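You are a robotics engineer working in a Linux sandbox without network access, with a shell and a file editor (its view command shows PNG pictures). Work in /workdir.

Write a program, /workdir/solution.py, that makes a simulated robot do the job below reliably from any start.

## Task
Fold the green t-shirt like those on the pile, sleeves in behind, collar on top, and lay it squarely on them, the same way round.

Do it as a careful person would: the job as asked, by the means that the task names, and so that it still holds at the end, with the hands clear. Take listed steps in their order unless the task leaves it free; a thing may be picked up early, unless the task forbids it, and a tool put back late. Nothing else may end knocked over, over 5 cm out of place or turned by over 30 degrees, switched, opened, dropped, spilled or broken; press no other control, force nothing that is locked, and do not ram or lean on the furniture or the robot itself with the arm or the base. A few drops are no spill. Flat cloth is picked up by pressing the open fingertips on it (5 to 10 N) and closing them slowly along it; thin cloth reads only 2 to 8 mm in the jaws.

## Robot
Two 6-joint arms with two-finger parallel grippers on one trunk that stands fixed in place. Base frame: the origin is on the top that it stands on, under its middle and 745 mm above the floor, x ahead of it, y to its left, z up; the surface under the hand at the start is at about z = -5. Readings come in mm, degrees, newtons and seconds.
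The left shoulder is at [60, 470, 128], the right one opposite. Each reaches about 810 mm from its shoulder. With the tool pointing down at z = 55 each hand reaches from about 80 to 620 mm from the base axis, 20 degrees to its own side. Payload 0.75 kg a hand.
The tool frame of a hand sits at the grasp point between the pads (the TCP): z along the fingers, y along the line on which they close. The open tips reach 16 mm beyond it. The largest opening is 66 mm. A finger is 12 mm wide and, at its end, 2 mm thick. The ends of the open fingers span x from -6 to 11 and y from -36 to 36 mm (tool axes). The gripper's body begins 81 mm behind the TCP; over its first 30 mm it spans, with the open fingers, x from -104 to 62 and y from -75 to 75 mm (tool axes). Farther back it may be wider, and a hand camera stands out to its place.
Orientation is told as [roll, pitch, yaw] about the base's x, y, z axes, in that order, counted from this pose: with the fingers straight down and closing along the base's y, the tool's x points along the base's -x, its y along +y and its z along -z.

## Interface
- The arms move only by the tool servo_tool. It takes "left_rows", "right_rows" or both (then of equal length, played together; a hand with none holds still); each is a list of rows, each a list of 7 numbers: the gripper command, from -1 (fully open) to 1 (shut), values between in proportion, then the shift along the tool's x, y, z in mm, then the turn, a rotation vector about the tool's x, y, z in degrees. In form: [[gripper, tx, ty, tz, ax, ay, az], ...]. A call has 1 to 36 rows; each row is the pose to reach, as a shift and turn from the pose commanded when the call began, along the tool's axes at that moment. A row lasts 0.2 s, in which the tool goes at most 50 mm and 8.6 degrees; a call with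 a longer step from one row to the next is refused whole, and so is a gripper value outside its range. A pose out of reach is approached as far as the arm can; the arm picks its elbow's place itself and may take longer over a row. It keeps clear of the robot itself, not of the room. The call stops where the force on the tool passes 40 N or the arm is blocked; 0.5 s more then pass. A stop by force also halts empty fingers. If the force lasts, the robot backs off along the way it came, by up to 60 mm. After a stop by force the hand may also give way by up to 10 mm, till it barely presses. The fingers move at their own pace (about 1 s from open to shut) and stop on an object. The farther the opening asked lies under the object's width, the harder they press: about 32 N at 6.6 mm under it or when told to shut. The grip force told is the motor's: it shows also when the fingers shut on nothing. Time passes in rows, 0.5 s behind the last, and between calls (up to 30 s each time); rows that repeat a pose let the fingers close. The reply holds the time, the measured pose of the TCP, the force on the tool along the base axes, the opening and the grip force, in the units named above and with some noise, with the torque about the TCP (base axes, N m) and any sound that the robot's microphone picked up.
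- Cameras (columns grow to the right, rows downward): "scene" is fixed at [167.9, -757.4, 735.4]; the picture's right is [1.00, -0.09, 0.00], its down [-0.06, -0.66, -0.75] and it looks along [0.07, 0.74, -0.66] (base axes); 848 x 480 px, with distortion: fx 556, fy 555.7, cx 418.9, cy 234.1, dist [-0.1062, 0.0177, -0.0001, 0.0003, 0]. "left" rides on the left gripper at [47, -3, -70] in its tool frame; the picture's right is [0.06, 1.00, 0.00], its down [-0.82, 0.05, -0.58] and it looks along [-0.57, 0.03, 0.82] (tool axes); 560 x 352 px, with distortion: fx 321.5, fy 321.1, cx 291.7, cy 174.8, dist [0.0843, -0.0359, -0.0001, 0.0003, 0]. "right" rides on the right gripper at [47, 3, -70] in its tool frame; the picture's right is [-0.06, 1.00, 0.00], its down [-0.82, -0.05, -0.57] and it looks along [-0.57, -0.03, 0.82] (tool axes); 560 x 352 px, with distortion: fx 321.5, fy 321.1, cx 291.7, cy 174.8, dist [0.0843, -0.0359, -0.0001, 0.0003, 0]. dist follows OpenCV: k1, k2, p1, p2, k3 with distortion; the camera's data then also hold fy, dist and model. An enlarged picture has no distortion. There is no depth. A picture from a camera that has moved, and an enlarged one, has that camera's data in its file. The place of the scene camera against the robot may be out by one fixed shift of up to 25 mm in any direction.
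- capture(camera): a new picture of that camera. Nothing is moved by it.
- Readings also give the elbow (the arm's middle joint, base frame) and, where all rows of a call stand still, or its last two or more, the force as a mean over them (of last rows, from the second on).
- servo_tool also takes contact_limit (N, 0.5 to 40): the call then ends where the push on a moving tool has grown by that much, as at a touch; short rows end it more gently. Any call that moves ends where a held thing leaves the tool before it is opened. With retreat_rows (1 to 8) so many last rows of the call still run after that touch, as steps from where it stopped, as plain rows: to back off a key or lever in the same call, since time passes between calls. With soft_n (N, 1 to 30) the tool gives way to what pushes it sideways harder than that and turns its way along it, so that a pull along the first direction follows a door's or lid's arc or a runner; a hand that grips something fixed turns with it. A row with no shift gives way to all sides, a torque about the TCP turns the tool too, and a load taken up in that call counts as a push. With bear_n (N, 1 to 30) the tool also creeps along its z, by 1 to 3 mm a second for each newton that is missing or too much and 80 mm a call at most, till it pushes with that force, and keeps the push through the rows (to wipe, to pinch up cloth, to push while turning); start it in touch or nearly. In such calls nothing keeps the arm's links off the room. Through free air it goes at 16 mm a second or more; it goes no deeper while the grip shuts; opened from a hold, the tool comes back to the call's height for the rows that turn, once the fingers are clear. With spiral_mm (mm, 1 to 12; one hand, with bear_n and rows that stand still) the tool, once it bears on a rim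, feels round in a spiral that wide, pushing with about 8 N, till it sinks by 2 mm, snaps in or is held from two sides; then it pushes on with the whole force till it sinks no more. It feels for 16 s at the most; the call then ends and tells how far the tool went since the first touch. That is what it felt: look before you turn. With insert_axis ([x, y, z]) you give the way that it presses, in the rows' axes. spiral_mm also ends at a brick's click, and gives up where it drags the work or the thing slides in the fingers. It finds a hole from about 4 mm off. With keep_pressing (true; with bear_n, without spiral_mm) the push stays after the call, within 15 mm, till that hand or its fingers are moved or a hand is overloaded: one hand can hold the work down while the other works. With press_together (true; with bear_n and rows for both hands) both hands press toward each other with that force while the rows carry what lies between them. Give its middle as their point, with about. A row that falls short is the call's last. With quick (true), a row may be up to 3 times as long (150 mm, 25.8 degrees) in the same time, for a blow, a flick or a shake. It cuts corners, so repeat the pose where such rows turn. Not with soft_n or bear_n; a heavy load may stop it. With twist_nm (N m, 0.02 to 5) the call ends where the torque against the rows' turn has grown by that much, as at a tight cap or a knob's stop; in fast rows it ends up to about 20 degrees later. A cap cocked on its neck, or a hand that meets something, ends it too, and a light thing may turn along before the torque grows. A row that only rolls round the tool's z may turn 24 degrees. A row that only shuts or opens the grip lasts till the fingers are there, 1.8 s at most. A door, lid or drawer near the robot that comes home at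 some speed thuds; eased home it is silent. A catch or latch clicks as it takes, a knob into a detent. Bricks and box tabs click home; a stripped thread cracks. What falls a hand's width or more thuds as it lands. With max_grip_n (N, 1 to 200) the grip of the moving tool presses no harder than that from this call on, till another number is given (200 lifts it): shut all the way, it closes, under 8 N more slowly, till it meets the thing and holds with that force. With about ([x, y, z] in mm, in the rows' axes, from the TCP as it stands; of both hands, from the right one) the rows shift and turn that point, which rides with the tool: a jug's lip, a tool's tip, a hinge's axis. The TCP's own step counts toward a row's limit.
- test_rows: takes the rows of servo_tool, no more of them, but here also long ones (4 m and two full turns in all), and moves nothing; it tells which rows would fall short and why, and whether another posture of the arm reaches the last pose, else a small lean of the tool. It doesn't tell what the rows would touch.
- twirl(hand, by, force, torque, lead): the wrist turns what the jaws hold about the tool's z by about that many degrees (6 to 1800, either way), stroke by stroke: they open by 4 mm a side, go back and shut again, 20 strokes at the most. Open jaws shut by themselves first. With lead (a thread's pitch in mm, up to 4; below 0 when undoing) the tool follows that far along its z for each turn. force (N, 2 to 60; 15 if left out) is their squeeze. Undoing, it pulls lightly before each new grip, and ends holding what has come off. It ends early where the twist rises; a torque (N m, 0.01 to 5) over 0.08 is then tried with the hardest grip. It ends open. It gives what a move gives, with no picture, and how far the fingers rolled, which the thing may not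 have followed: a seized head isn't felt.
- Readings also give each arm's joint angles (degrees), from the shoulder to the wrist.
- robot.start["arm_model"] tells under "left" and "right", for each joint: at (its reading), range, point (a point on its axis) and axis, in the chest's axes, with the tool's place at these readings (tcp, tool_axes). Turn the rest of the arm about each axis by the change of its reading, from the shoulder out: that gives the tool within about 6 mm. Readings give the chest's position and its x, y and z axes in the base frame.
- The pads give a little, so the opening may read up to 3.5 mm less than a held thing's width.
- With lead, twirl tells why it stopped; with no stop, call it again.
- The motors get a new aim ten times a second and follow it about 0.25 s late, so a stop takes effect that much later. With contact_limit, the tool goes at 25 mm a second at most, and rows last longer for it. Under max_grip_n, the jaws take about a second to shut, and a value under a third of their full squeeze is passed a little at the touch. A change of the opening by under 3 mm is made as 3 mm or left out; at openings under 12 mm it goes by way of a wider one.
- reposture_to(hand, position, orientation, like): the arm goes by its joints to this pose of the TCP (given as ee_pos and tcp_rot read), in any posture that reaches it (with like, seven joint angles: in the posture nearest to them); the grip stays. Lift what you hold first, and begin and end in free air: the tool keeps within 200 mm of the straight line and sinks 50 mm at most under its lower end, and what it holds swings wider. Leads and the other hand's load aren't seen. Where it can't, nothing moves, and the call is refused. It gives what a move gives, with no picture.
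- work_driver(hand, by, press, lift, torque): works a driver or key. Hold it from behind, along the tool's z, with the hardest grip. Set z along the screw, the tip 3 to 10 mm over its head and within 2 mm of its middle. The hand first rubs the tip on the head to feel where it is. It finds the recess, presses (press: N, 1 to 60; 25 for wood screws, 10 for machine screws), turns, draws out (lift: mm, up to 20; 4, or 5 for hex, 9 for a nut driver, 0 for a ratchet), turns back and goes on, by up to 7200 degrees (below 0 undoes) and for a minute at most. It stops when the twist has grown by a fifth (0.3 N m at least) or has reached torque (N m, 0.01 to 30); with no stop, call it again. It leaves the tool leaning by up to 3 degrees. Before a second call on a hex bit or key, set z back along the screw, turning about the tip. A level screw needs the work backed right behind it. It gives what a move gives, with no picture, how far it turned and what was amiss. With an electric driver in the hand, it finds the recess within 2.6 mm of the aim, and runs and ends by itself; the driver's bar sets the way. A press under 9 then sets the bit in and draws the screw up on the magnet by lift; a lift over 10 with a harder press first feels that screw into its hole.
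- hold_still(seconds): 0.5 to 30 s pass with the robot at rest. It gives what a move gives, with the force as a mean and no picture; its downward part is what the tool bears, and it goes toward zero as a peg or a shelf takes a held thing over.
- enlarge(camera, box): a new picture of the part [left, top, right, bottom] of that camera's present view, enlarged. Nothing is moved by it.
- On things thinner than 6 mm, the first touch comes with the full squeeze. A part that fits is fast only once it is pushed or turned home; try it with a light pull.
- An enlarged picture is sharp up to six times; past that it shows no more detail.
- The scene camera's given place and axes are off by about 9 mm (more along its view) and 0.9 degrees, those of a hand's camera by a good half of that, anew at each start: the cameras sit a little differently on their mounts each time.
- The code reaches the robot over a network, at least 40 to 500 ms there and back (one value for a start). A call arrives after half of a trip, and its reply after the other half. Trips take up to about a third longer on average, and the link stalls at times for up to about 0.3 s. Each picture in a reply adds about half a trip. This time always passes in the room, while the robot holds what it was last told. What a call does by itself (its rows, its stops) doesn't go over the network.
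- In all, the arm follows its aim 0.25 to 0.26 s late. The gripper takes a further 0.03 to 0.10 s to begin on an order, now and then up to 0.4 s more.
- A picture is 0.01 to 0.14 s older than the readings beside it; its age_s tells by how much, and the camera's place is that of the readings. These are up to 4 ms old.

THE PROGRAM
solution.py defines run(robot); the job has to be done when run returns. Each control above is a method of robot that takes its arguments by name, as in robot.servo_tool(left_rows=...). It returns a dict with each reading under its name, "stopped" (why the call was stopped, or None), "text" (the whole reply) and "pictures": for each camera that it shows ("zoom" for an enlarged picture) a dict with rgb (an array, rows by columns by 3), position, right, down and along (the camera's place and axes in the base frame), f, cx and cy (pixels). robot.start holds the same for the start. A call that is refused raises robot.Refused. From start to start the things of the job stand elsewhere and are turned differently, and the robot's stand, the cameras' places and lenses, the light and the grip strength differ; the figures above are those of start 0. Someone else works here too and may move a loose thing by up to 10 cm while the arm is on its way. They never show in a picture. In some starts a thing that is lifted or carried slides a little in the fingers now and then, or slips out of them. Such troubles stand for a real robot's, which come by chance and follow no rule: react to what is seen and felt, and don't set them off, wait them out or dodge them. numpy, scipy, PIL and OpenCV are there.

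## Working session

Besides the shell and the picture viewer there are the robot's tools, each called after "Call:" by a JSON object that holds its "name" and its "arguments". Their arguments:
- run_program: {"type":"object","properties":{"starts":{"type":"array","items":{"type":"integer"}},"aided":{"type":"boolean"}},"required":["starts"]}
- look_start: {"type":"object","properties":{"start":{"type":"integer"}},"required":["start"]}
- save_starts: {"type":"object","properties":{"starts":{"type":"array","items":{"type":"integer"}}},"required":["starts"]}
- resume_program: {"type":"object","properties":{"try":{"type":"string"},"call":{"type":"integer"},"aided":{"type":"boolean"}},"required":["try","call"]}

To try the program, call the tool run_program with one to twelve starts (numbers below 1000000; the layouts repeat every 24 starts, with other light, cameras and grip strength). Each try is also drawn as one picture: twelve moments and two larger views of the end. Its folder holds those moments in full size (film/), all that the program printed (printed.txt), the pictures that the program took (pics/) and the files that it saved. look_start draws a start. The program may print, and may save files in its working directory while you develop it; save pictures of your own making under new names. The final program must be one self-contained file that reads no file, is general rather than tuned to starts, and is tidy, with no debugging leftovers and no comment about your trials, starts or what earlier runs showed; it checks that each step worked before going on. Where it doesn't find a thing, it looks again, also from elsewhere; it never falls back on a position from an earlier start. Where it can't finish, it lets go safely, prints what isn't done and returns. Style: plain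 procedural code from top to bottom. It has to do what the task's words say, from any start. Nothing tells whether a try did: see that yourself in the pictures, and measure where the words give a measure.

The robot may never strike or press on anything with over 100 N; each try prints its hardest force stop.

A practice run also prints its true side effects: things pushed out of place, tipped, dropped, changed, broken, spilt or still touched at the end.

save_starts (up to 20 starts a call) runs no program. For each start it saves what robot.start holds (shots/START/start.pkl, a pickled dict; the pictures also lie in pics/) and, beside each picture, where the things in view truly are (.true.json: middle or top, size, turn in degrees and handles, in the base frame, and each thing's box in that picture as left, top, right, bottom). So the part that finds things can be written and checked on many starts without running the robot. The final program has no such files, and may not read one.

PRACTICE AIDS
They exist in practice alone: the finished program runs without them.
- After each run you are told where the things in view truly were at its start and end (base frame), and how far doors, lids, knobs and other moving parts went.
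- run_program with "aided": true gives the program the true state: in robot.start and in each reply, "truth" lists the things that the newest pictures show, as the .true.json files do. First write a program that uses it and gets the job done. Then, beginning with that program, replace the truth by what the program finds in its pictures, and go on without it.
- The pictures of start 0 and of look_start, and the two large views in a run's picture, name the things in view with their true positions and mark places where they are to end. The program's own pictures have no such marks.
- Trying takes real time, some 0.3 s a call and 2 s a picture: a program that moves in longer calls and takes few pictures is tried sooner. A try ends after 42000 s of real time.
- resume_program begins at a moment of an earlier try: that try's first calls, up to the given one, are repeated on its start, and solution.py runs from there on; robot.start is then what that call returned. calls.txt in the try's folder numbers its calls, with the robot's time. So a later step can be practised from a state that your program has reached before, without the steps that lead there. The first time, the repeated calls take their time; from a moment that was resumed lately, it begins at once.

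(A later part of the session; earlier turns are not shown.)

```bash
        t=time.time(); plan=next(itertools.islice(filter(None,next_moves(shirt,last)),failed//2,None))
        if time.time()-T0>50*60 and DBG["name"] not in ("sides","half","pile"): return
        log("STEP",DBG["name"]+(str(len(plan["grasps"])) if DBG["name"]=="stretch" else ""),True); log("twist",plan["twist"],"score",plan.get("score"),"planning",time.time()-t)
        done=carry_out(plan); log("RESULT",done)
        if done and "on_pile" in plan:
            look_pile()
            if time.time()-T0<60*60:
                o,a=world["pile"]; plan=onto_pile(dict(origin=o,angle=a,bottom=-113,top=115),PILE_HEIGHT+3); log("STEP again",bool(plan))
                if plan: log("RESULT",carry_out(plan)); look_pile()
            return
        last,failed=(plan,0) if done else (last,failed+1)
        shirt=see_shirt(plan["middle"] if done else shirt["middle"])
E
sed -i 's/np.arange(0,405,3.)/np.arange(0,427,3.)/; s/(235,y)/(263,y)/; s/330<S.norm(a\[0\]-a\[1\])<375/350<S.norm(a[0]-a[1])<395/; s/((n,a\[0\]@n),(-n,180-a\[0\]@n))/((n,a[0]@n+10),(-n,168-a[0]@n))/' dev/mock.py
python3 - <<'E'
exec(open('/workdir/dev/sub.py').read())
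sub('dev/mock.py','''            if len(ways)==2: s.xy''','''            if len(ways)==2 and S.norm(a[0]-a[1])<160:
                n=S.unit(a[0]-a[1])[::-1]*[1,-1]; n*=np.sign((a[0]-s.xy[s.ink].mean(0))@n); m=s.xy@n>a[0]@n; s.xy=S.turned_over(s.xy,(S.bearing(n),a[0]@n))+20*n; s.z[m]=-2
            if len(ways)==2: s.xy''')
s=open('/workdir/dev/t_rec.py').read().replace('[395,0]','[417,0]').replace("lie,err=recognise(sh);","L=[]; sol.log=lambda *a:L.append(a); lie=recognise(sh); err=L[-1][-1] if L else 0\n    if lie is None: out.append((err,f\"{c['name']} A{sh['area']//1000:.0f} none {err:.0f}\")); continue\n   ").replace(" (f{sol.DBG['flat']:.0f})","").replace('<65000','<78000')
open('/workdir/dev/t_rec.py','w').write(s)
sub('dev/ld.py',"m=c['shirt']['middle'];","m=c['shirt']['middle']; c['shirt']['area']=c['shirt']['mask'].sum()*4;")
sub('dev/vc.py',"lie,err=recognise(c['shirt'])","lie,err=recognise(c['shirt']),0"); sub('dev/vc.py','if err<13','if lie is not None')
E
dev/build.sh dev/e8.py; python3 dev/t_rec.py '*'; for a in "016_start0 550,80,150 DIRECT=1" "016_start19 540,30,165 DIRECT=1" "016_start16 500,150,170 V=1"; do python3 dev/mock.py $a 2>&1 | grep -v '^  #' | sed -E 's/ +/ /g; s/([0-9]\.[0-9])[0-9]+/\1/g' | cut -c1-220; done
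```

```text
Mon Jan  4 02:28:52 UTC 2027
011.0:3 A110 flat 0.0 key300 D FACE! | 013.16:3 A117 flat 0.0 key45 U | 013.2:3 A119 flat 0.0 key65 U
016.0:3 A117 flat 0.0 key50 U | 016.0:4 A122 flat 0.0 key33 U | 016.13:5 A131 flat 0.0 key15 U
016.13:6 A131 flat 0.0 key22 U | 016.19:3 A115 flat 0.0 key58 U | 016.19:8 A131 flat 0.0 key24 U
016.1:5 A126 flat 0.0 key20 U | 016.21:6 A138 flat 0.0 key32 U | 016.2:4 A108 flat 0.0 key303 D FACE!
016.2:5 A133 flat 0.0 key33 U | 016.4:3 A121 flat 0.0 key85 U | 016.4:4 A118 flat 0.0 key61 U
016.4:5 A118 flat 0.0 key59 U | 016.4:6 A125 flat 0.0 key51 U | 016.5:4 A127 flat 0.0 key15 U
016.6:8 A123 flat 0.0 key66 U | 016.7:5 A122 flat 0.0 key69 U | 011.2:3 A90 fold 3.2 key24 D
013.2:2 A89 fold 3.4 key36 D | 011.4:3 A102 fold 3.5 key18 D FACE! | 016.21:4 A94 fold 3.5 key36 D FACE!
013.1:2 A94 fold 3.6 key17 D | 016.16:8 A84 fold 3.6 key23 U FACE! | 016.16:9 A84 fold 3.6 key22 U FACE!
016.13:4 A93 fold 3.7 key48 D | 016.16:7 A84 fold 3.7 key22 D | 011.13:3 A103 fold 4.0 key17 U
016.9:8 A87 fold 4.6 key25 D | 016.19:2 A87 fold 4.7 key30 U | 016.16:6 A83 fold 4.8 key21 D
013.13:3 A126 flat 4.8 key30 D | 011.2:2 A105 fold 5.0 key11 U | 016.0:2 A84 fold 5.2 key63 D
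013.13:5 A91 fold 5.3 key17 U | 013.1:3 A129 flat 5.3 key26 D | 011.4:2 A99 fold 5.4 key46 U
016.1:4 A105 fold 5.4 key24 U | 013.0:3 A104 fold 5.7 key52 U | 013.0:5 A133 flat 5.8 key21 D
013.2:4 A127 flat 5.8 key23 D | 011.19:3 A96 fold 5.9 key13 D | 016.5:3 A98 fold 6.1 key159 U
013.2:5 A127 flat 6.2 key24 D | 011.19:2 A100 fold 6.2 key15 U | 013.23:5 A99 fold 6.4 key41 D
016.19:7 A99 fold 6.4 key43 U | 013.23:2 A99 fold 6.4 key45 D | 016.6:5 A88 fold 6.6 key58 D
013.16:2 A100 fold 6.7 key12 D FACE! | 016.19:5 A79 fold 6.8 key45 D | 013.16:5 A100 fold 6.8 key54 U
016.21:5 A127 flat 6.8 key54 D | 016.4:2 A95 fold 6.8 key29 D FACE! | 013.23:3 A98 fold 6.9 key48 D
013.4:2 A106 fold 6.9 key12 U | 016.6:7 A90 fold 7.0 key70 D | 013.4:4 A122 flat 7.4 key27 D
016.7:6 A98 fold 7.4 key27 D | 016.7:4 A99 fold 7.5 key67 U | 011.23:3 A87 fold 7.9 key71 U
013.5:5 A136 flat 7.9 key29 D | 016.21:3 A79 fold 8.1 key103 U | 013.5:3 A97 fold 8.2 key42 U
013.23:4 A97 fold 8.4 key50 U | 011.13:2 A90 fold 8.5 key28 U | 016.9:4 A82 fold 8.6 key45 D FACE!
013.1:4 A125 flat 8.7 key25 D | 013.4:5 A121 flat 8.8 key29 D | 013.13:2 A87 fold 9.1 key47 D
013.19:4 A86 fold 9.7 key43 D | 016.9:5 A118 fold 9.9 key34 D | 013.1:5 A124 flat 10.1 key25 D
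013.0:4 A124 fold 11.0 key111 D | 013.19:5 A118 flat 11.2 key32 D | 013.2:1 A80 none 12
013.4:3 A126 flat 11.8 key46 D | 013.5:4 A130 flat 12.6 key55 D | 013.7:5 A81 none 13
016.9:6 A107 none 16
FIT flat [550.4 79.6 150. ] 0.8
OPTIONS up True over False {60: 74, 90: 46, 0: None}
STEP hems True
twist 85.0 score 46.4 planning 2.0
PLAN r [469.1 -38.8 6.4 60. 17.3 -10. ] -> [ 427.4 -130.3 12. 49.8 25.1 -14.7] l [612.6 211.6 7.8 60. 26. -15. ] -> [612.6 90.3 12. 49.8 22.9 -19.3]
RESULT True
FIT flat [531.5 -30.9 140.1] 0.9
OPTIONS up True over False {60: 74, 90: 46, 0: None}
STEP hems True
twist 70.0 score 46.4 planning 2.0
PLAN r [ 430.3 -134.1 1.9 -129.9 7.7 -6.4] -> [ 427.4 -130.3 12. -130.3 7.6 -6.5] l [614.1 88.1 6.2 50.1 30.7 -25.6] -> [612.6 90.3 12. 49.7 30.5 -25.9]
RESULT True
FIT flat [530.7 -29.1 138.7] 0.9
OPTIONS up True over False {60: 74, 90: 46, 0: None}
STEP hems True
twist 70.0 score 46.4 planning 1.9
PLAN r [ 427.8 -128.1 -2.5 -131.3 0. -0. ] -> [ 427.4 -130.3 12. -130.2 0. 0. ] l [616. 87.3 3.2 48.7 30.1 -26.4] -> [612.6 90.3 12. 49.8 30.6 -25.8]
RESULT True
CHORD 1 -263.8 143.5 [-155.3 160.9]
CHORD -1 -263.8 143.5 [-155.3 160.9]
STEP sides True
twist 20.0 score 71.8 planning 0.9
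PLAN r [468.7 -77. -5.5 409.2 -0. 0. ] -> [ 372.2 -122.9 14. 370. 6.4 -7.7] l [184.7 168.5 -5.5 409.2 -0. 0. ] -> [307.8 242.9 14. 370. 0. 0. ]
RESULT True
STEP heap True
twist 85.0 score None planning 0.1
PLAN r [ 525.6 -103.5 -7.1 250.4 9.4 -3.3] -> [ 560. -100. 12. 255. 19.3 -5.2]
RESULT True
LENGTH 447.5
STEP stretch2 True
twist 30.0 score 80.0 planning 0.7
PLAN r [561.9 -97.2 -8.6 83.8 19.9 -2.1] -> [65.3 99.5 12. 15.7 -8.9 -5.3] l [364.4 272.4 -8.5 115. -0. -0. ] -> [334.7 420.5 12. 46.9 0. 0. ]
RESULT True
STEP heap True
twist 55.0 score None planning 0.4
PLAN l [-21. 222.8 -10.1 -4.4 -0.8 -10. ] -> [ 520. 320. 12. -150. 50. 8.7]
RESULT True
CRASH Traceback (most recent call last):
 File "/workdir/solution.py", line 114, in run
 try: f(Spy(robot))
 ~^^^^^^^^^^^^
 File "/workdir/solution.py", line 1363, in run
 shirt=see_shirt(plan["middle"] if done else shirt["middle"])
 File "/workdir/solution.py", line 909, in see_shirt
 raise Trouble("the shirt is not to be seen on the table")
S.Trouble: the shirt is not to be seen on the table

real 22.5 sim 285.2
FIT flat [540.4 29.8 165. ] 0.9
OPTIONS up True over False {60: 76, 90: 70, 0: None}
STEP hems True
twist 30.0 score 70.0 planning 1.8
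PLAN r [ 491.8 -106.3 3.5 -105. 0. -0. ] -> [ 560. -104. 12. -90.1 8.7 5. ] l [ 566.4 173.6 4.9 -105. 9.7 -2.6] -> [560. 184. 12. -90.1 10. -0. ]
RESULT True
CHORD 1 -143.8 264.1 [0. 0.]
CHORD -1 -144.2 263.7 [0. 0.]
OPTIONS up True over False {60: 72, 90: 66, 0: 47}
STEP hems True
twist 55.0 score 65.9 planning 3.8
PLAN l [190.6 129.4 1.9 90.2 10. 0. ] -> [145. 241.8 12. 78.9 9.8 -1.9] r [194.7 -57.8 0.5 270.2 0. 0. ] -> [ 95. -41.8 12. 258.9 3.9 19.6]
RESULT True
CHORD 1 -265.1 142.4 [-158.5 157.2]
CHORD -1 -264.4 145.0 [-158.5 157.2]
STEP sides True
twist 20.0 score 80.0 planning 1.0
PLAN l [469.8 -43.5 1.8 439. 29.5 -5.7] -> [400. 225.8 14. 540. -0. 30. ] r [101.1 27.9 -2.5 439. -0. 0. ] -> [ 400. -145.8 14. 540. 0. 0. ]
RESULT True
STEP heap True
twist 69.9 score None planning 0.1
PLAN r [ 268.7 -163.8 -4.1 71.7 9.5 -3.1] -> [ 500. -260. 12. 130. 20.5 -8.9]
RESULT True
LENGTH 437.5
STEP stretch1 True
twist 55.0 score None planning 0.2
PLAN l [476.6 139.4 -5.5 135. -0. -0. ] -> [560. 240. 12. 20. 0. 0.]
RESULT True
LENGTH 433.2
STEP stretch1 True
twist 69.9 score None planning 0.1
PLAN r [ 583.4 -159.2 -4.2 265. 29.9 -2.6] -> [ 500. -260. 12. 295. 24.6 -17.2]
CRASH Traceback (most recent call last):
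 File "/workdir/solution.py", line 114, in run
 try: f(Spy(robot))
 ~^^^^^^^^^^^^
 File "/workdir/solution.py", line 1355, in run
 done=carry_out(plan); log("RESULT",done)
 File "/workdir/solution.py", line 822, in carry_out
 tuck(hand)
 ~~~~^^^^^^
 File "/workdir/solution.py", line 326, in tuck
 return norm(goal - q) < 5 or go_to(hand, goal, make_room=False)
 ~~~~~^^^^^^^^^^^^^^^^^^^^^^^^^^^^^
 File "/workdir/solution.py", line 319, in go_to
 return way is not None and drive({hand: [(q, opening) for q in way + [goal] * rest]}, quick=True)
 ~~~~~^^^^^^^^^^^^^^^^^^^^^^^^^^^^^^^^^^^^^^^^^^^^^^^^^^^^^^^^^^^^^^^^^
 File "/workdir/solution.py", line 267, in drive
 reply = link["reply"] = link["robot"].servo_tool(**{f"{hand}_rows": plans[hand][0] for hand in paths}, **options)
 ~~~~~~~~~~~~~~~~~~~~~~~~^^^^^^^^^^^^^^^^^^^^^^^^^^^^^^^^^^^^^^^^^^^^^^^^^^^^^^^^^^^^^^^^^
 File "/workdir/solution.py", line 106, in f
 r = v(**kw)
 File "/workdir/dev/mock.py", line 31, in servo_tool
 last=r; q=s.ik(h,o+f@r[1:4],f@S.rot_by(r[4:])); s.q[h]=q+S.sag(q); w=(1-r[0])*33
 ~~~~^^^^^^^^^^^^^^^^^^^^^^^^^^^^^^^^
 File "/workdir/dev/mock.py", line 21, in ik
 f=S.arm[h]['fix']; R=S.JOINT_RANGE; S.arm[h]['fix']=0*f; S.JOINT_RANGE=R+[-12,12]; q=S.solve(h,tcp+S.SHOULDER[h],axes); S.arm[h]['fix']=f; S.JOINT_RANGE=R; assert q is not None; return q
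 ^^^^^^^^^^^^^
AssertionError

real 16.4 sim 213.7
FIT flat [500.7 150. 170. ] 1.0
OPTIONS up True over False {60: 48, 90: 30, 0: None}
STEP hems True
twist 30.0 score 29.6 planning 7.9
PLAN r [463.2 9.4 9.2 80. 39.4 -7. ] -> [525. 38.2 12. 100.2 39.4 7.1] l [ 514.8 294.9 7.8 -100. 29.5 -5.2] -> [475. 321.8 12. -79.8 29.5 5.3]
RESULT True
FIT flat [517.1 181. 190. ] 0.9
OPTIONS up True over False {60: 48, 90: 30, 0: None}
STEP hems True
twist 20.0 score 29.6 planning 7.5
PLAN r [531.1 35.4 6.2 100. 39.4 6.9] -> [525. 38.2 12. 99.9 39.4 6.9] l [480.7 321. 1.9 -95. 10. -0.9] -> [475. 321.8 12. -95.1 10. -0.9]
RESULT True
CHORD 1 -143.6 265.0 [0. 0.]
CHORD -1 -144.8 264.8 [0. 0.]
OPTIONS up True over False {60: 54, 90: 32, 0: None}
STEP hems True
twist 70.0 score 32.2 planning 12.4
PLAN l [119.4 209.8 -1.1 99.7 9.9 1.7] -> [ 80. 244. 12. 88.3 10. -0.3] r [159.5 10.7 -2.5 99.7 -0. -0. ] -> [ 80. -44. 12. 88.3 0. 0. ]
RESULT True
FIT flat [462.4 98.9 178.4] 0.9
OPTIONS up True over False {60: 48, 90: None, 0: None}
STEP shoulders True
twist 85.0 score 47.8 planning 8.3
PLAN r [ 77.2 6.2 -4.1 88.4 -10. 0.3] -> [ 80. 18. 12. 89.5 -10. 0.1] l [ 80.9 211. -5.5 -91.6 0. -0. ] -> [ 80. 222. 12. -90.5 0. 0. ]
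RESULT True
CHORD 1 -142.0 264.2 [0. 0.]
CHORD -1 -146.4 263.7 [0. 0.]
OPTIONS up True over False {60: 54, 90: 32, 0: None}
STEP hems True
twist 85.0 score 32.2 planning 13.6
PLAN l [ 78.4 211.1 -7.1 88.7 10. -0.2] -> [ 80. 244. 12. 88.6 10. -0.3] r [ 78.9 17.9 -7.1 88.7 -10. 0.2] -> [ 80. -44. 12. 88.6 -10. 0.3]
RESULT True
CHORD 1 -144.3 264.4 [0. 0.]
CHORD -1 -144.6 264.1 [0. 0.]
OPTIONS up True over False {60: 54, 90: 32, 0: None}
STEP hems True
twist 85.0 score 32.2 planning 13.6
PLAN l [ 82.4 203.1 -10.1 87.2 10. -0.5] -> [ 80. 244. 12. 88.7 10. -0.2] r [ 77.1 3.4 -10.1 87.2 -10. 0.5] -> [ 80. -44. 12. 88.7 -10. 0.2]
RESULT True
FIT flat [462.2 96.3 179. ] 1.0
OPTIONS up True over False {60: 48, 90: None, 0: None}
STEP shoulders True
twist 84.9 score 47.8 planning 8.5
PLAN r [ 77.2 0.4 -13.1 89. -10. 0.2] -> [ 80. 18. 12. 90. -10. -0.] l [ 81. 205.3 -14.5 -91. 0. -0. ] -> [ 80. 222. 12. -90. 0. 0.]
RESULT True
CHORD 1 -142.2 263.7 [0. 0.]
CHORD -1 -146.1 263.8 [0. 0.]
OPTIONS up True over False {60: 54, 90: 32, 0: None}
STEP hems True
twist 84.9 score 32.2 planning 12.8
PLAN l [ 80.8 217.9 -16.1 90. 10. -0. ] -> [ 80. 244. 12. 90. 10. -0.] r [ 80.7 24.2 -16.1 90. -10. 0. ] -> [ 80. -44. 12. 90. -10. 0.]
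RESULT True
FIT flat [461.4 93.7 179.1] 1.0
OPTIONS up True over False {60: 27, 90: None, 0: None}
STEP shoulders True
twist 70.0 score 27.4 planning 9.2
PLAN r [ 77.2 -3.8 -14.8 -90.9 -40. 0.6] -> [ 41.9 154.4 12. -140.4 -25.5 30.8] l [ 79. 203.3 -20.5 89.1 -0. 0. ] -> [198.1 285.6 12. 39.6 0. 0. ]
RESULT True
FIT flat [366.5 -70.6 130.6] 1.2
OPTIONS up True over False {60: 48, 90: 30, 0: None}
STEP hems True
twist 30.0 score 29.6 planning 16.2
PLAN r [ 249.5 -154.1 -22.1 40.6 6.5 -7.6] -> [525. 38.2 12. 100.2 39.4 7.1] l [468.1 32. -22.1 40.6 6.5 -7.6] -> [475. 321.8 12. 100.2 25.1 14.7]
RESULT True
CHORD 1 -144.9 261.8 [0. 0.]
CHORD -1 -144.8 265.4 [0. 0.]
OPTIONS up True over False {60: 54, 90: 32, 0: None}
STEP hems True
twist 70.0 score 32.2 planning 11.8
PLAN l [127.4 247.7 -25.1 96. 9.9 1. ] -> [ 80. 244. 12. 90.9 10. 0.1] r [145.9 42. -26.5 96. -0. -0. ] -> [ 80. -44. 12. 90.9 0. 0. ]
RESULT True
FIT flat [460.9 111.7 183.1] 1.1
OPTIONS up True over False {60: 27, 90: None, 0: None}
STEP shoulders True
twist 69.9 score 27.4 planning 4.8
PLAN r [ 82.8 -10.9 -23.8 -86.9 -39.9 -2.2] -> [ 41.9 154.4 12. -139.5 -26. 30.4] l [ 73.3 192.1 -29.5 93.1 -0. -0. ] -> [198.1 285.6 12. 40.5 0. 0. ]
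RESULT True
CHORD 1 -262.9 144.9 [-155.3 160.4]
CHORD -1 -262.9 144.9 [-155.3 160.4]
STEP sides True
twist 30.0 score 68.6 planning 1.0
PLAN r [ 307.2 -104.4 -31.1 222.4 6.7 -7.4] -> [147. -1. 14. 150. -5. -8.7] l [ 53.6 173.1 -32.5 402.4 -0. 0. ] -> [333. 321. 14. 330. 0. 0.]
RESULT True
CHORD 1 -266.1 143.5 [-159.1 156.7]
CHORD -1 -264.9 143.8 [-159.1 156.7]
STEP sides True
twist 20.0 score 68.6 planning 0.7
PLAN r [150. -9.1 -35.5 153. -0. -0. ] -> [146.6 -1.8 14. 150. 0. 0. ] l [321.6 327.3 -35.5 153. -0. -0. ] -> [333.4 321.8 14. 150. 0. 0. ]
RESULT True
CHORD 1 -267.3 142.5 [-161.5 154.8]
CHORD -1 -266.0 143.0 [-161.5 154.8]
STEP sides True
twist 20.0 score 68.6 planning 0.7
PLAN r [145.7 -2. -38.5 149.6 -0. -0. ] -> [146.5 -1.9 14. 150. 0. 0. ] l [336.9 324. -38.5 149.6 -0. -0. ] -> [333.5 321.9 14. 150. 0. 0. ]
RESULT True
FIT flat [206.2 -53.4 59.7] 0.8
OPTIONS up True over False {60: None, 90: None, 0: None}
STEP side True
twist 85.0 score -5.6 planning 4.8
PLAN r [ 87.3 28.8 -40.1 73.8 -9.6 2.8] -> [ 80. -148.4 12. 89.6 -10. 0.1] l [171.7 327.1 -41.5 73.8 -0. 0. ] -> [ 80. 148.4 12. 89.6 0. 0. ]
RESULT True
CHORD 1 -142.9 267.3 [0. 0.]
CHORD -1 -144.1 238.1 [0. 0.]
OPTIONS up True over False {60: None, 90: 32, 0: None}
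STEP hems True
twist 85.0 score 32.2 planning 13.2
PLAN l [405.8 145.7 -43.1 -14.3 -2.5 -9.7] -> [ 80. 244. 12. 88.3 10. -0.3] r [208. 190.1 -40.2 150.7 14.7 26.2] -> [ 80. -44. 12. 253.3 -28.7 8.6]
RESULT True
FIT flat [452.6 50.2 169.5] 2.4
OPTIONS up True over False {60: None, 90: None, 0: None}
OPTIONS up True over True {60: None, 90: None, 0: None}
STEP heap True
twist 40.0 score None planning 0.9
PLAN l [467.9 195.2 -46.1 35.9 5.9 -8.1] -> [460. 400. 12. 40. 14.1 -1.2]
RESULT True
FIT flat [452.1 250.6 171.5] 14.4
FIT [452.3 248.9 170.3 179. -2. ] 20.7
LENGTH 503.4
STEP stretch1 True
twist 39.9 score None planning 6.5
PLAN l [102.4 89.5 -49.1 244.5 -9. 4.3] -> [460. 400. 12. 400. 14.1 -1.2]
RESULT True
LENGTH 390.1
STEP stretch1 True
twist 54.9 score None planning 0.2
PLAN l [466.6 395.5 -52.1 273.8 10. 0.7] -> [460. 400. 12. 430. 21.2 29.1]
RESULT True
LENGTH 392.3
STEP stretch1 True
twist 55.0 score None planning 0.2
PLAN l [462.8 401.4 -55.1 272.9 10. 0.5] -> [460. 400. 12. 430. 21.2 29.1]
RESULT True
LENGTH 392.3
STEP stretch1 True
twist 54.9 score None planning 0.2
PLAN l [462.9 399.3 -58.1 272.7 10. 0.5] -> [460. 400. 12. 430. 21.2 29.1]
RESULT True
LENGTH 392.3
STEP heap True
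twist 70.0 score None planning 0.7
PLAN l [399. 590.1 -61.1 0.4 0.1 -10. ] -> [ 440. 440. 12. -130. 44. 25.2]
RESULT True
LENGTH 362.1
CRASH Traceback (most recent call last):
 File "/workdir/solution.py", line 114, in run
 try: f(Spy(robot))
 ~^^^^^^^^^^^^
 File "/workdir/solution.py", line 1352, in run
 t=time.time(); plan=next(itertools.islice(filter(None,next_moves(shirt,last)),failed//2,None))
 ~~~~^^^^^^^^^^^^^^^^^^^^^^^^^^^^^^^^^^^^^^^^^^^^^^^^^^^^^^^^^^^^^^^^^^^^^^
StopIteration

real 199.2 sim 884.1
```

```bash
cd /workdir && wc -l src/*.py dev/e8.py dev/mock.py && cat dev/build.sh && cat dev/e8.py
```

```text
   63 src/a_head.py
   99 src/b_arm.py
  110 src/c_move.py
  190 src/d_cam.py
  143 src/e_survey.py
  166 src/f_carry.py
  227 src/g_shirt.py
  165 src/h_spread.py
  100 src/i_fold.py
   44 dev/e8.py
   71 dev/mock.py
 1378 total
#!/bin/bash
# usage: build.sh [experiment file] ; with 'final' strips debugging
cd /workdir
if [ "$1" = final ]; then cat src/*.py | grep -v '#DBG' > solution.py
else cat src/a_*.py dev/dbg.py $(ls src/*.py | grep -v src/a_) $1 > solution.py; fi
cat src/a_*.py dev/dbg.py $(ls src/*.py | grep -v src/a_) > dev/sol.py
python3 -m py_compile solution.py; date
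ORDER=[6,19,16,9,5,13,0,21,2,4,1,7]
V=ORDER.index(START) if START in ORDER else 0
T0=time.time()
EDGE=-136; HALF_OPEN=(44,60)[V//2%2]; DIRECT=START in (0,4,7); TILT=(0,30)[V%2]; PEEL=0.7; HEMS_BONUS=(20,90)[V%3==0]
def survey(robot):
    wake_up(robot)
    pictures=look_around()
    seen=[back_project(p,e,EGG_HEIGHT)[1] for p in pictures for e in [find_eggs(p)] if e is not None]
    set_pile(calibrate(np.median(seen,axis=0)))
    log("pile",world["pile"],world["table"],truth("folded green t-shirt"))
    return see_shirt(GRID[map_table(pictures)].mean(axis=0))
def look_pile():
    P=sum((look_at(world["pile"][0],placed(d,0,world["pile"][1]),450) for d in ((0,0),(90,80),(-90,80),(-90,-80),(90,-80))),[])
    save_state("shirt",shirt=dict(pictures=P,middle=world["pile"][0]))
def next_moves(shirt,last):
    folded=measure(shirt)
    if folded and folded["bottom"]<-215:
        DBG["name"]="half"; yield fold_in_half(shirt,folded)
    elif folded and -100<folded["bottom"]<-35:
        DBG["name"]="pile"; yield onto_pile(folded)
    lie=None if folded else recognise(shirt)
    if lie is not None:
        if len(lie)==3 and shirt["eggs"]:
            DBG["name"]="sides"; yield fold_sides(shirt)
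        yield from ways_to_flatten(shirt,lie)
    if "trail" in last:
        DBG["name"]="stretch"; yield stretch_out(shirt,last["trail"])
    DBG["name"]="heap"; yield from ways_to_shake_out(shirt)
@guarded
def run(robot):
    shirt=survey(robot); last={}; failed=0
    while time.time()-T0<66*60:
        t=time.time(); plan=next(itertools.islice(filter(None,next_moves(shirt,last)),failed//2,None))
        if time.time()-T0>50*60 and DBG["name"] not in ("sides","half","pile"): return
        log("STEP",DBG["name"]+(str(len(plan["grasps"])) if DBG["name"]=="stretch" else ""),True); log("twist",plan["twist"],"score",plan.get("score"),"planning",time.time()-t)
        done=carry_out(plan); log("RESULT",done)
        if done and "on_pile" in plan:
            look_pile()
            if time.time()-T0<60*60:
                o,a=world["pile"]; plan=onto_pile(dict(origin=o,angle=a,bottom=-113,top=115),PILE_HEIGHT+3); log("STEP again",bool(plan))
                if plan: log("RESULT",carry_out(plan)); look_pile()
            return
        last,failed=(plan,0) if done else (last,failed+1)
        shirt=see_shirt(plan["middle"] if done else shirt["middle"])
```

```bash
cd /workdir && cat src/a_head.py src/b_arm.py src/c_move.py
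```

```text
"""Spread out the crumpled green t-shirt, fold it like those on the pile and lay it on them.

Lengths are in mm and angles in degrees. Places are in the base frame.
"""
import itertools

import cv2
import numpy as np
from scipy import ndimage
from scipy.optimize import least_squares
from scipy.spatial import cKDTree
from scipy.spatial.transform import Rotation

HANDS = ("left", "right")
SIDE = {"left": 1.0, "right": -1.0}
OTHER = {"left": "right", "right": "left"}
DICE = np.random.default_rng(1)


class Trouble(Exception):
    """A step could not be done."""


# ---------------------------------------------------------------- geometry

def rot_z(angle):
    c, s = np.cos(np.radians(angle)), np.sin(np.radians(angle))
    return np.array([[c, -s, 0], [s, c, 0], [0, 0, 1.0]])


def rot_y(angle):
    c, s = np.cos(np.radians(angle)), np.sin(np.radians(angle))
    return np.array([[c, 0, s], [0, 1.0, 0], [-s, 0, c]])


def rot_by(vector):
    return cv2.Rodrigues(np.radians(np.asarray(vector, float)))[0]


def turn_of(matrix):
    return Rotation.from_matrix(matrix).as_rotvec(degrees=True)


def norm(v):
    return np.linalg.norm(v, axis=-1)


def unit(v):
    return np.asarray(v, float) / max(norm(v), 1e-9)


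def bearing(v):
    return np.degrees(np.arctan2(v[1], v[0]))


def heading(angle):
    return rot_z(angle)[:2, 0]


def wrap(angle):
    return (angle + 180) % 360 - 180


# ---------------------------------------------------------------- arm model

SHOULDER = {hand: np.array([60.0, 470.0 * SIDE[hand], 128.0]) for hand in HANDS}
UPPER_ARM, ELBOW_BEND, FOREARM, TOOL_LENGTH = 305.94, 11.31, 300.0, 199.7
JOINT_RANGE = np.array([[-168, 168], [-98, 66], [24, 168], [-165, 165], [12, 119], [-166, 166]], float)
DOWN = np.diag([-1.0, 1.0, -1.0])
TUCKED = np.array([0.0, -45.0, 120.0, 0.0, 95.0, 0.0])
OPEN, SHUT = 66.0, 0.0
# Balls (x, y, z, radius) that cover the hand, in tool axes, and the robot's mast.
HAND_BALLS = np.array([[0, 0, -150, 34], [-88, 0, -122, 36], [41, 0, -95, 24], [0, 52, -92, 32], [0, -52, -92, 32],
                       [0, 36, -50, 29], [0, -36, -50, 29], [2, 33, 0, 12], [2, -33, 0, 12]], float)
MAST_BALLS = np.array([[0, 0, 32, 54], [-170, 0, 630, 35], [-110, 0, 675, 75]]
                      + [[4 - 164 * t, 0, 90 + 490 * t, 23] for t in np.linspace(0, 1, 24)])
# What is calibrated for each arm, and how far off each figure is likely to be.
JOINTS, LENS_TURN, LENS_SHIFT, FOOT_TURN, FOOT_SHIFT, FOCUS = (
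    slice(0, 6), slice(6, 9), slice(9, 12), slice(12, 15), slice(15, 18), 18)
SPREAD = np.array([1, .2, .4, 2.5, 2, 2.2, .3, .3, .3, 5, 5, 5, .2, .2, .01, 2, 2, 2, .004])

arm = {hand: {"fix": np.zeros(len(SPREAD)), "opening": OPEN, "touch": 3.5} for hand in HANDS}
world = {"table": -5.0, "obstacles": {}}
link = {}


def reading(hand, name):
    return np.array(link["reply"][f"{hand}_{name}"], float)


def read_joints(hand):
    mirror = -SIDE[hand]
    return np.delete(reading(hand, "joint angles"), 2) * [mirror, 1, 1, mirror, 1, mirror]


def true_joints(hand):
    return read_joints(hand) + arm[hand]["fix"][JOINTS]


def chain(q):
    """Elbow, wrist, TCP and tool axes of an ideal arm, from its shoulder."""
    swing = rot_z(q[0])
    elbow = (swing @ rot_y(q[1] + ELBOW_BEND))[:, 2] * UPPER_ARM
    forearm = swing @ rot_y(q[1] + q[2])
    wrist = elbow + forearm[:, 2] * FOREARM
    axes = forearm @ rot_z(q[3]) @ rot_y(q[4]) @ rot_z(q[5])
    return elbow, wrist, wrist + axes[:, 2] * TOOL_LENGTH, axes


def tool_pose(hand, q, fix=None):
    fix = arm[hand]["fix"] if fix is None else fix
    foot = rot_by(fix[FOOT_TURN])
    tcp, axes = chain(q)[2:]
    return SHOULDER[hand] + fix[FOOT_SHIFT] + foot @ tcp, foot @ axes


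def solve(hand, tcp, axes):
    """The joint angles that put the tool at a pose, or None."""
    fix = arm[hand]["fix"]
    foot = rot_by(fix[FOOT_TURN])
    axes = foot.T @ axes
    wrist = foot.T @ (tcp - SHOULDER[hand] - fix[FOOT_SHIFT]) - axes[:, 2] * TOOL_LENGTH
    cos = (wrist @ wrist - UPPER_ARM ** 2 - FOREARM ** 2) / (2 * UPPER_ARM * FOREARM)
    if abs(cos) > 1:
        return None
    bend = np.arccos(cos)
    lift = np.arccos(wrist[2] / norm(wrist)) - np.arctan2(FOREARM * np.sin(bend), UPPER_ARM + FOREARM * cos)
    q = [bearing(wrist), np.degrees(lift) - ELBOW_BEND, np.degrees(bend) + ELBOW_BEND]
    rest = (rot_z(q[0]) @ rot_y(q[1] + q[2])).T @ axes
    q = np.array(q + [bearing(rest[:, 2]), np.degrees(np.arccos(np.clip(rest[2, 2], -1, 1))),
                      bearing([-rest[2, 0], rest[2, 1]])])
    return q if np.all((q >= JOINT_RANGE[:, 0]) & (q <= JOINT_RANGE[:, 1])) else None


def arm_balls(hand, q):
    """Balls that cover an arm: two for its foot, six for the upper arm, seven for the forearm, then the hand."""
    elbow, wrist, tcp, axes = chain(q)
    t = np.linspace(0, 1, 7)[:, None]
    middles = np.vstack([[0, 0, -100], [-148, 0, -85], elbow * t[:-1], elbow + (wrist - elbow) * t,
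                         tcp + HAND_BALLS[:, :3] @ axes.T])
    radii = np.r_[117, 76, 55, 35, 35, 35, 35, 45, 55, 45, 32, 32, 38, 38, 36, HAND_BALLS[:, 3]]
    return np.c_[middles + SHOULDER[hand], radii]


def gap(a, b):
    return (norm(a[:, None, :3] - b[None, :, :3]) - a[:, None, 3] - b[None, :, 3]).min()


def clearance(hand, q, other=None):
    """The least distance from the arm to the mast, its own foot, the room and the other arm."""
    balls = arm_balls(hand, q)
    moving = balls[4:]
    height = moving[:, 2] - world["table"]
    gaps = [gap(moving, MAST_BALLS), gap(balls[14:], balls[:6]), (height - moving[:, 3])[:-4].min()]
    if other is not None:
        gaps.append(gap(moving, arm_balls(OTHER[hand], other)))
    for distance, top in world["obstacles"].values():
        room = np.hypot(at(distance, moving), np.maximum(height - top, 0)) - moving[:, 3]
        gaps.append((room if top > 60 else room[:-4]).min())
    return min(gaps)


# ---------------------------------------------------------------- moving

STICTION = np.array([0.25, 0.25, 0.45, 0.2, 0.1, 0.25])  # by how much each joint stops short of its aim


def sag(q):
    """By how much the joints give under the arm's weight."""
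    elbow, wrist, tcp = (point[:2] @ heading(q[0]) / 500 for point in chain(q)[:3])
    return np.array([0, 0.7 * tcp, 0.8 * (tcp - elbow), 0, 0.6 * (tcp - wrist), 0])


def settle_aim(hand):
    """Give the arm an absolute aim where it stands, from which later rows count."""
    q = true_joints(hand)
    tcp, axes = chain(read_joints(hand) - sag(q))[2:]
    try:
        link["reply"] = link["robot"].reposture_to(
            hand=hand, position=(tcp + SHOULDER[hand]).tolist(), like=reading(hand, "joint angles").tolist(),
            orientation=Rotation.from_matrix(axes @ DOWN).as_euler("xyz", degrees=True).tolist())
    except link["robot"].Refused:
        log("sync refused")  #DBG
        return
    arm[hand].update(aim=(tcp, axes), q=q, lead=np.zeros(6), unsure=False)
    log_reply("sync", [hand])  #DBG


def rows_for(hand, path):
    """The rows for a path, with the aim and the joints' lead that they end with."""
    (origin, frame), last, lead = (arm[hand][key] for key in ("aim", "q", "lead"))
    rows, turn = [], np.zeros(3)
    for q, opening in path:
        lead, last = np.clip(lead + (q - last) / 2, -STICTION, STICTION), q
        tcp, axes = chain(q - arm[hand]["fix"][JOINTS] - sag(q) + lead)[2:]
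        short = turn_of(frame.T @ axes)
        turn = min((short, short - 360 * unit(short)), key=lambda choice: norm(choice - turn))
        rows.append(np.r_[1 - 2 * opening / OPEN, frame.T @ (tcp - origin), turn].tolist())
    return rows, (tcp, axes), lead


def drive(paths, **options):
    """Play rows of (joint angles, opening) for one or both hands. True if all of them were reached."""
    count = max(len(path) for path in paths.values())
    paths = {hand: path + [path[-1]] * (count - len(path)) for hand, path in paths.items()}
    first = 0
    while first < count:
        turns = np.max([norm(np.array(rows_for(hand, path[first:first + 36])[0])[:, 4:]) for hand, path in paths.items()], axis=0)
        last = first + next((i for i, turn in enumerate(turns) if turn > 175), len(turns))
        plans = {hand: rows_for(hand, path[first:last]) for hand, path in paths.items()}
        reply = link["reply"] = link["robot"].servo_tool(**{f"{hand}_rows": plans[hand][0] for hand in paths}, **options)
        reached = not reply["stopped"] and "out of reach" not in reply["text"]
        for hand, (_, aim, lead) in plans.items():
            q, opening = paths[hand][last - 1]
            arm[hand].update(aim=aim, q=q, lead=lead, opening=opening)
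            if not reached:
                arm[hand].update(aim=chain(read_joints(hand))[2:], q=true_joints(hand), unsure=True)
        log_reply("drive", list(paths))  #DBG
        if not reached:
            return False
        first = last
    return True


def joint_steps(begin, end, pace=1.0):
    """Postures from one to another, so close together that each makes a row."""
    for count in itertools.count(max(1, int(np.abs(end - begin).max() / (10 * pace)))):
        steps = np.linspace(begin, end, count + 1)
        poses = [chain(q)[2:] for q in steps]
        if all(norm(a[0] - b[0]) < 42 * pace and norm(turn_of(a[1].T @ b[1])) < 7.5 * pace
               for a, b in zip(poses, poses[1:])):
            return list(steps[1:])


def route(hand, goal):
    """Postures by which the empty hand gets to a goal without touching anything, or None."""
    begin, other = arm[hand]["q"], arm[OTHER[hand]]["q"]
    margin = min(20, clearance(hand, begin, other) - 2, clearance(hand, goal, other) - 2)
    lowest = min(world["table"] + 120, *(tool_pose(hand, q)[0][2] - 5 for q in (begin, goal)))

    def drawn_in(q, share, scatter):
        q = np.r_[q[0], (q + (TUCKED - q) * share)[1:5], q[5]] + scatter * DICE.normal(size=6)
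        return q.clip(*JOINT_RANGE.T)

    plain = [(0, 0), (.3, 0), (0, .3), (.3, .3), (.6, 0), (0, .6), (.6, .6), (1, .3), (.3, 1), (1, 1)]
    detours = [(*shares, 0) for shares in plain] + list(DICE.uniform(0, [0.7, 0.7, 30], (200, 3)))
    for leave, arrive, scatter in detours if clearance(hand, goal, other) > 4 else ():
        stops = [begin, drawn_in(begin, leave, scatter), drawn_in(goal, arrive, scatter), goal]
        legs = [(a, b) for a, b in zip(stops, stops[1:]) if norm(a - b) > 0]
        if all(clearance(hand, q, other) > margin and tool_pose(hand, q)[0][2] > lowest
               for a, b in legs for q in np.linspace(a, b, 2 + int(np.abs(b - a).max() / 3))):
            return [q for a, b in legs for q in joint_steps(a, b, pace=2.0) + [b]] + [goal]
    return None


def go_to(hand, goal, opening=OPEN, rest=0, make_room=True):
    """Move an empty hand through free air and let it rest for some rows. True if it got there."""
    if arm[hand]["unsure"]:
        settle_aim(hand)
    way = route(hand, goal)
    if way is None and make_room and arm[OTHER[hand]]["opening"] > SHUT and tuck(OTHER[hand]):
        way = route(hand, goal)
    return way is not None and drive({hand: [(q, opening) for q in way + [goal] * rest]}, quick=True)


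def tuck(hand):
    """Draw an arm in over its own foot, out of the other's way and view."""
    q = arm[hand]["q"]
    goal = np.r_[np.clip(q[0], -110, 110), TUCKED[1:5], q[5]]
    return norm(goal - q) < 5 or go_to(hand, goal, make_room=False)
```

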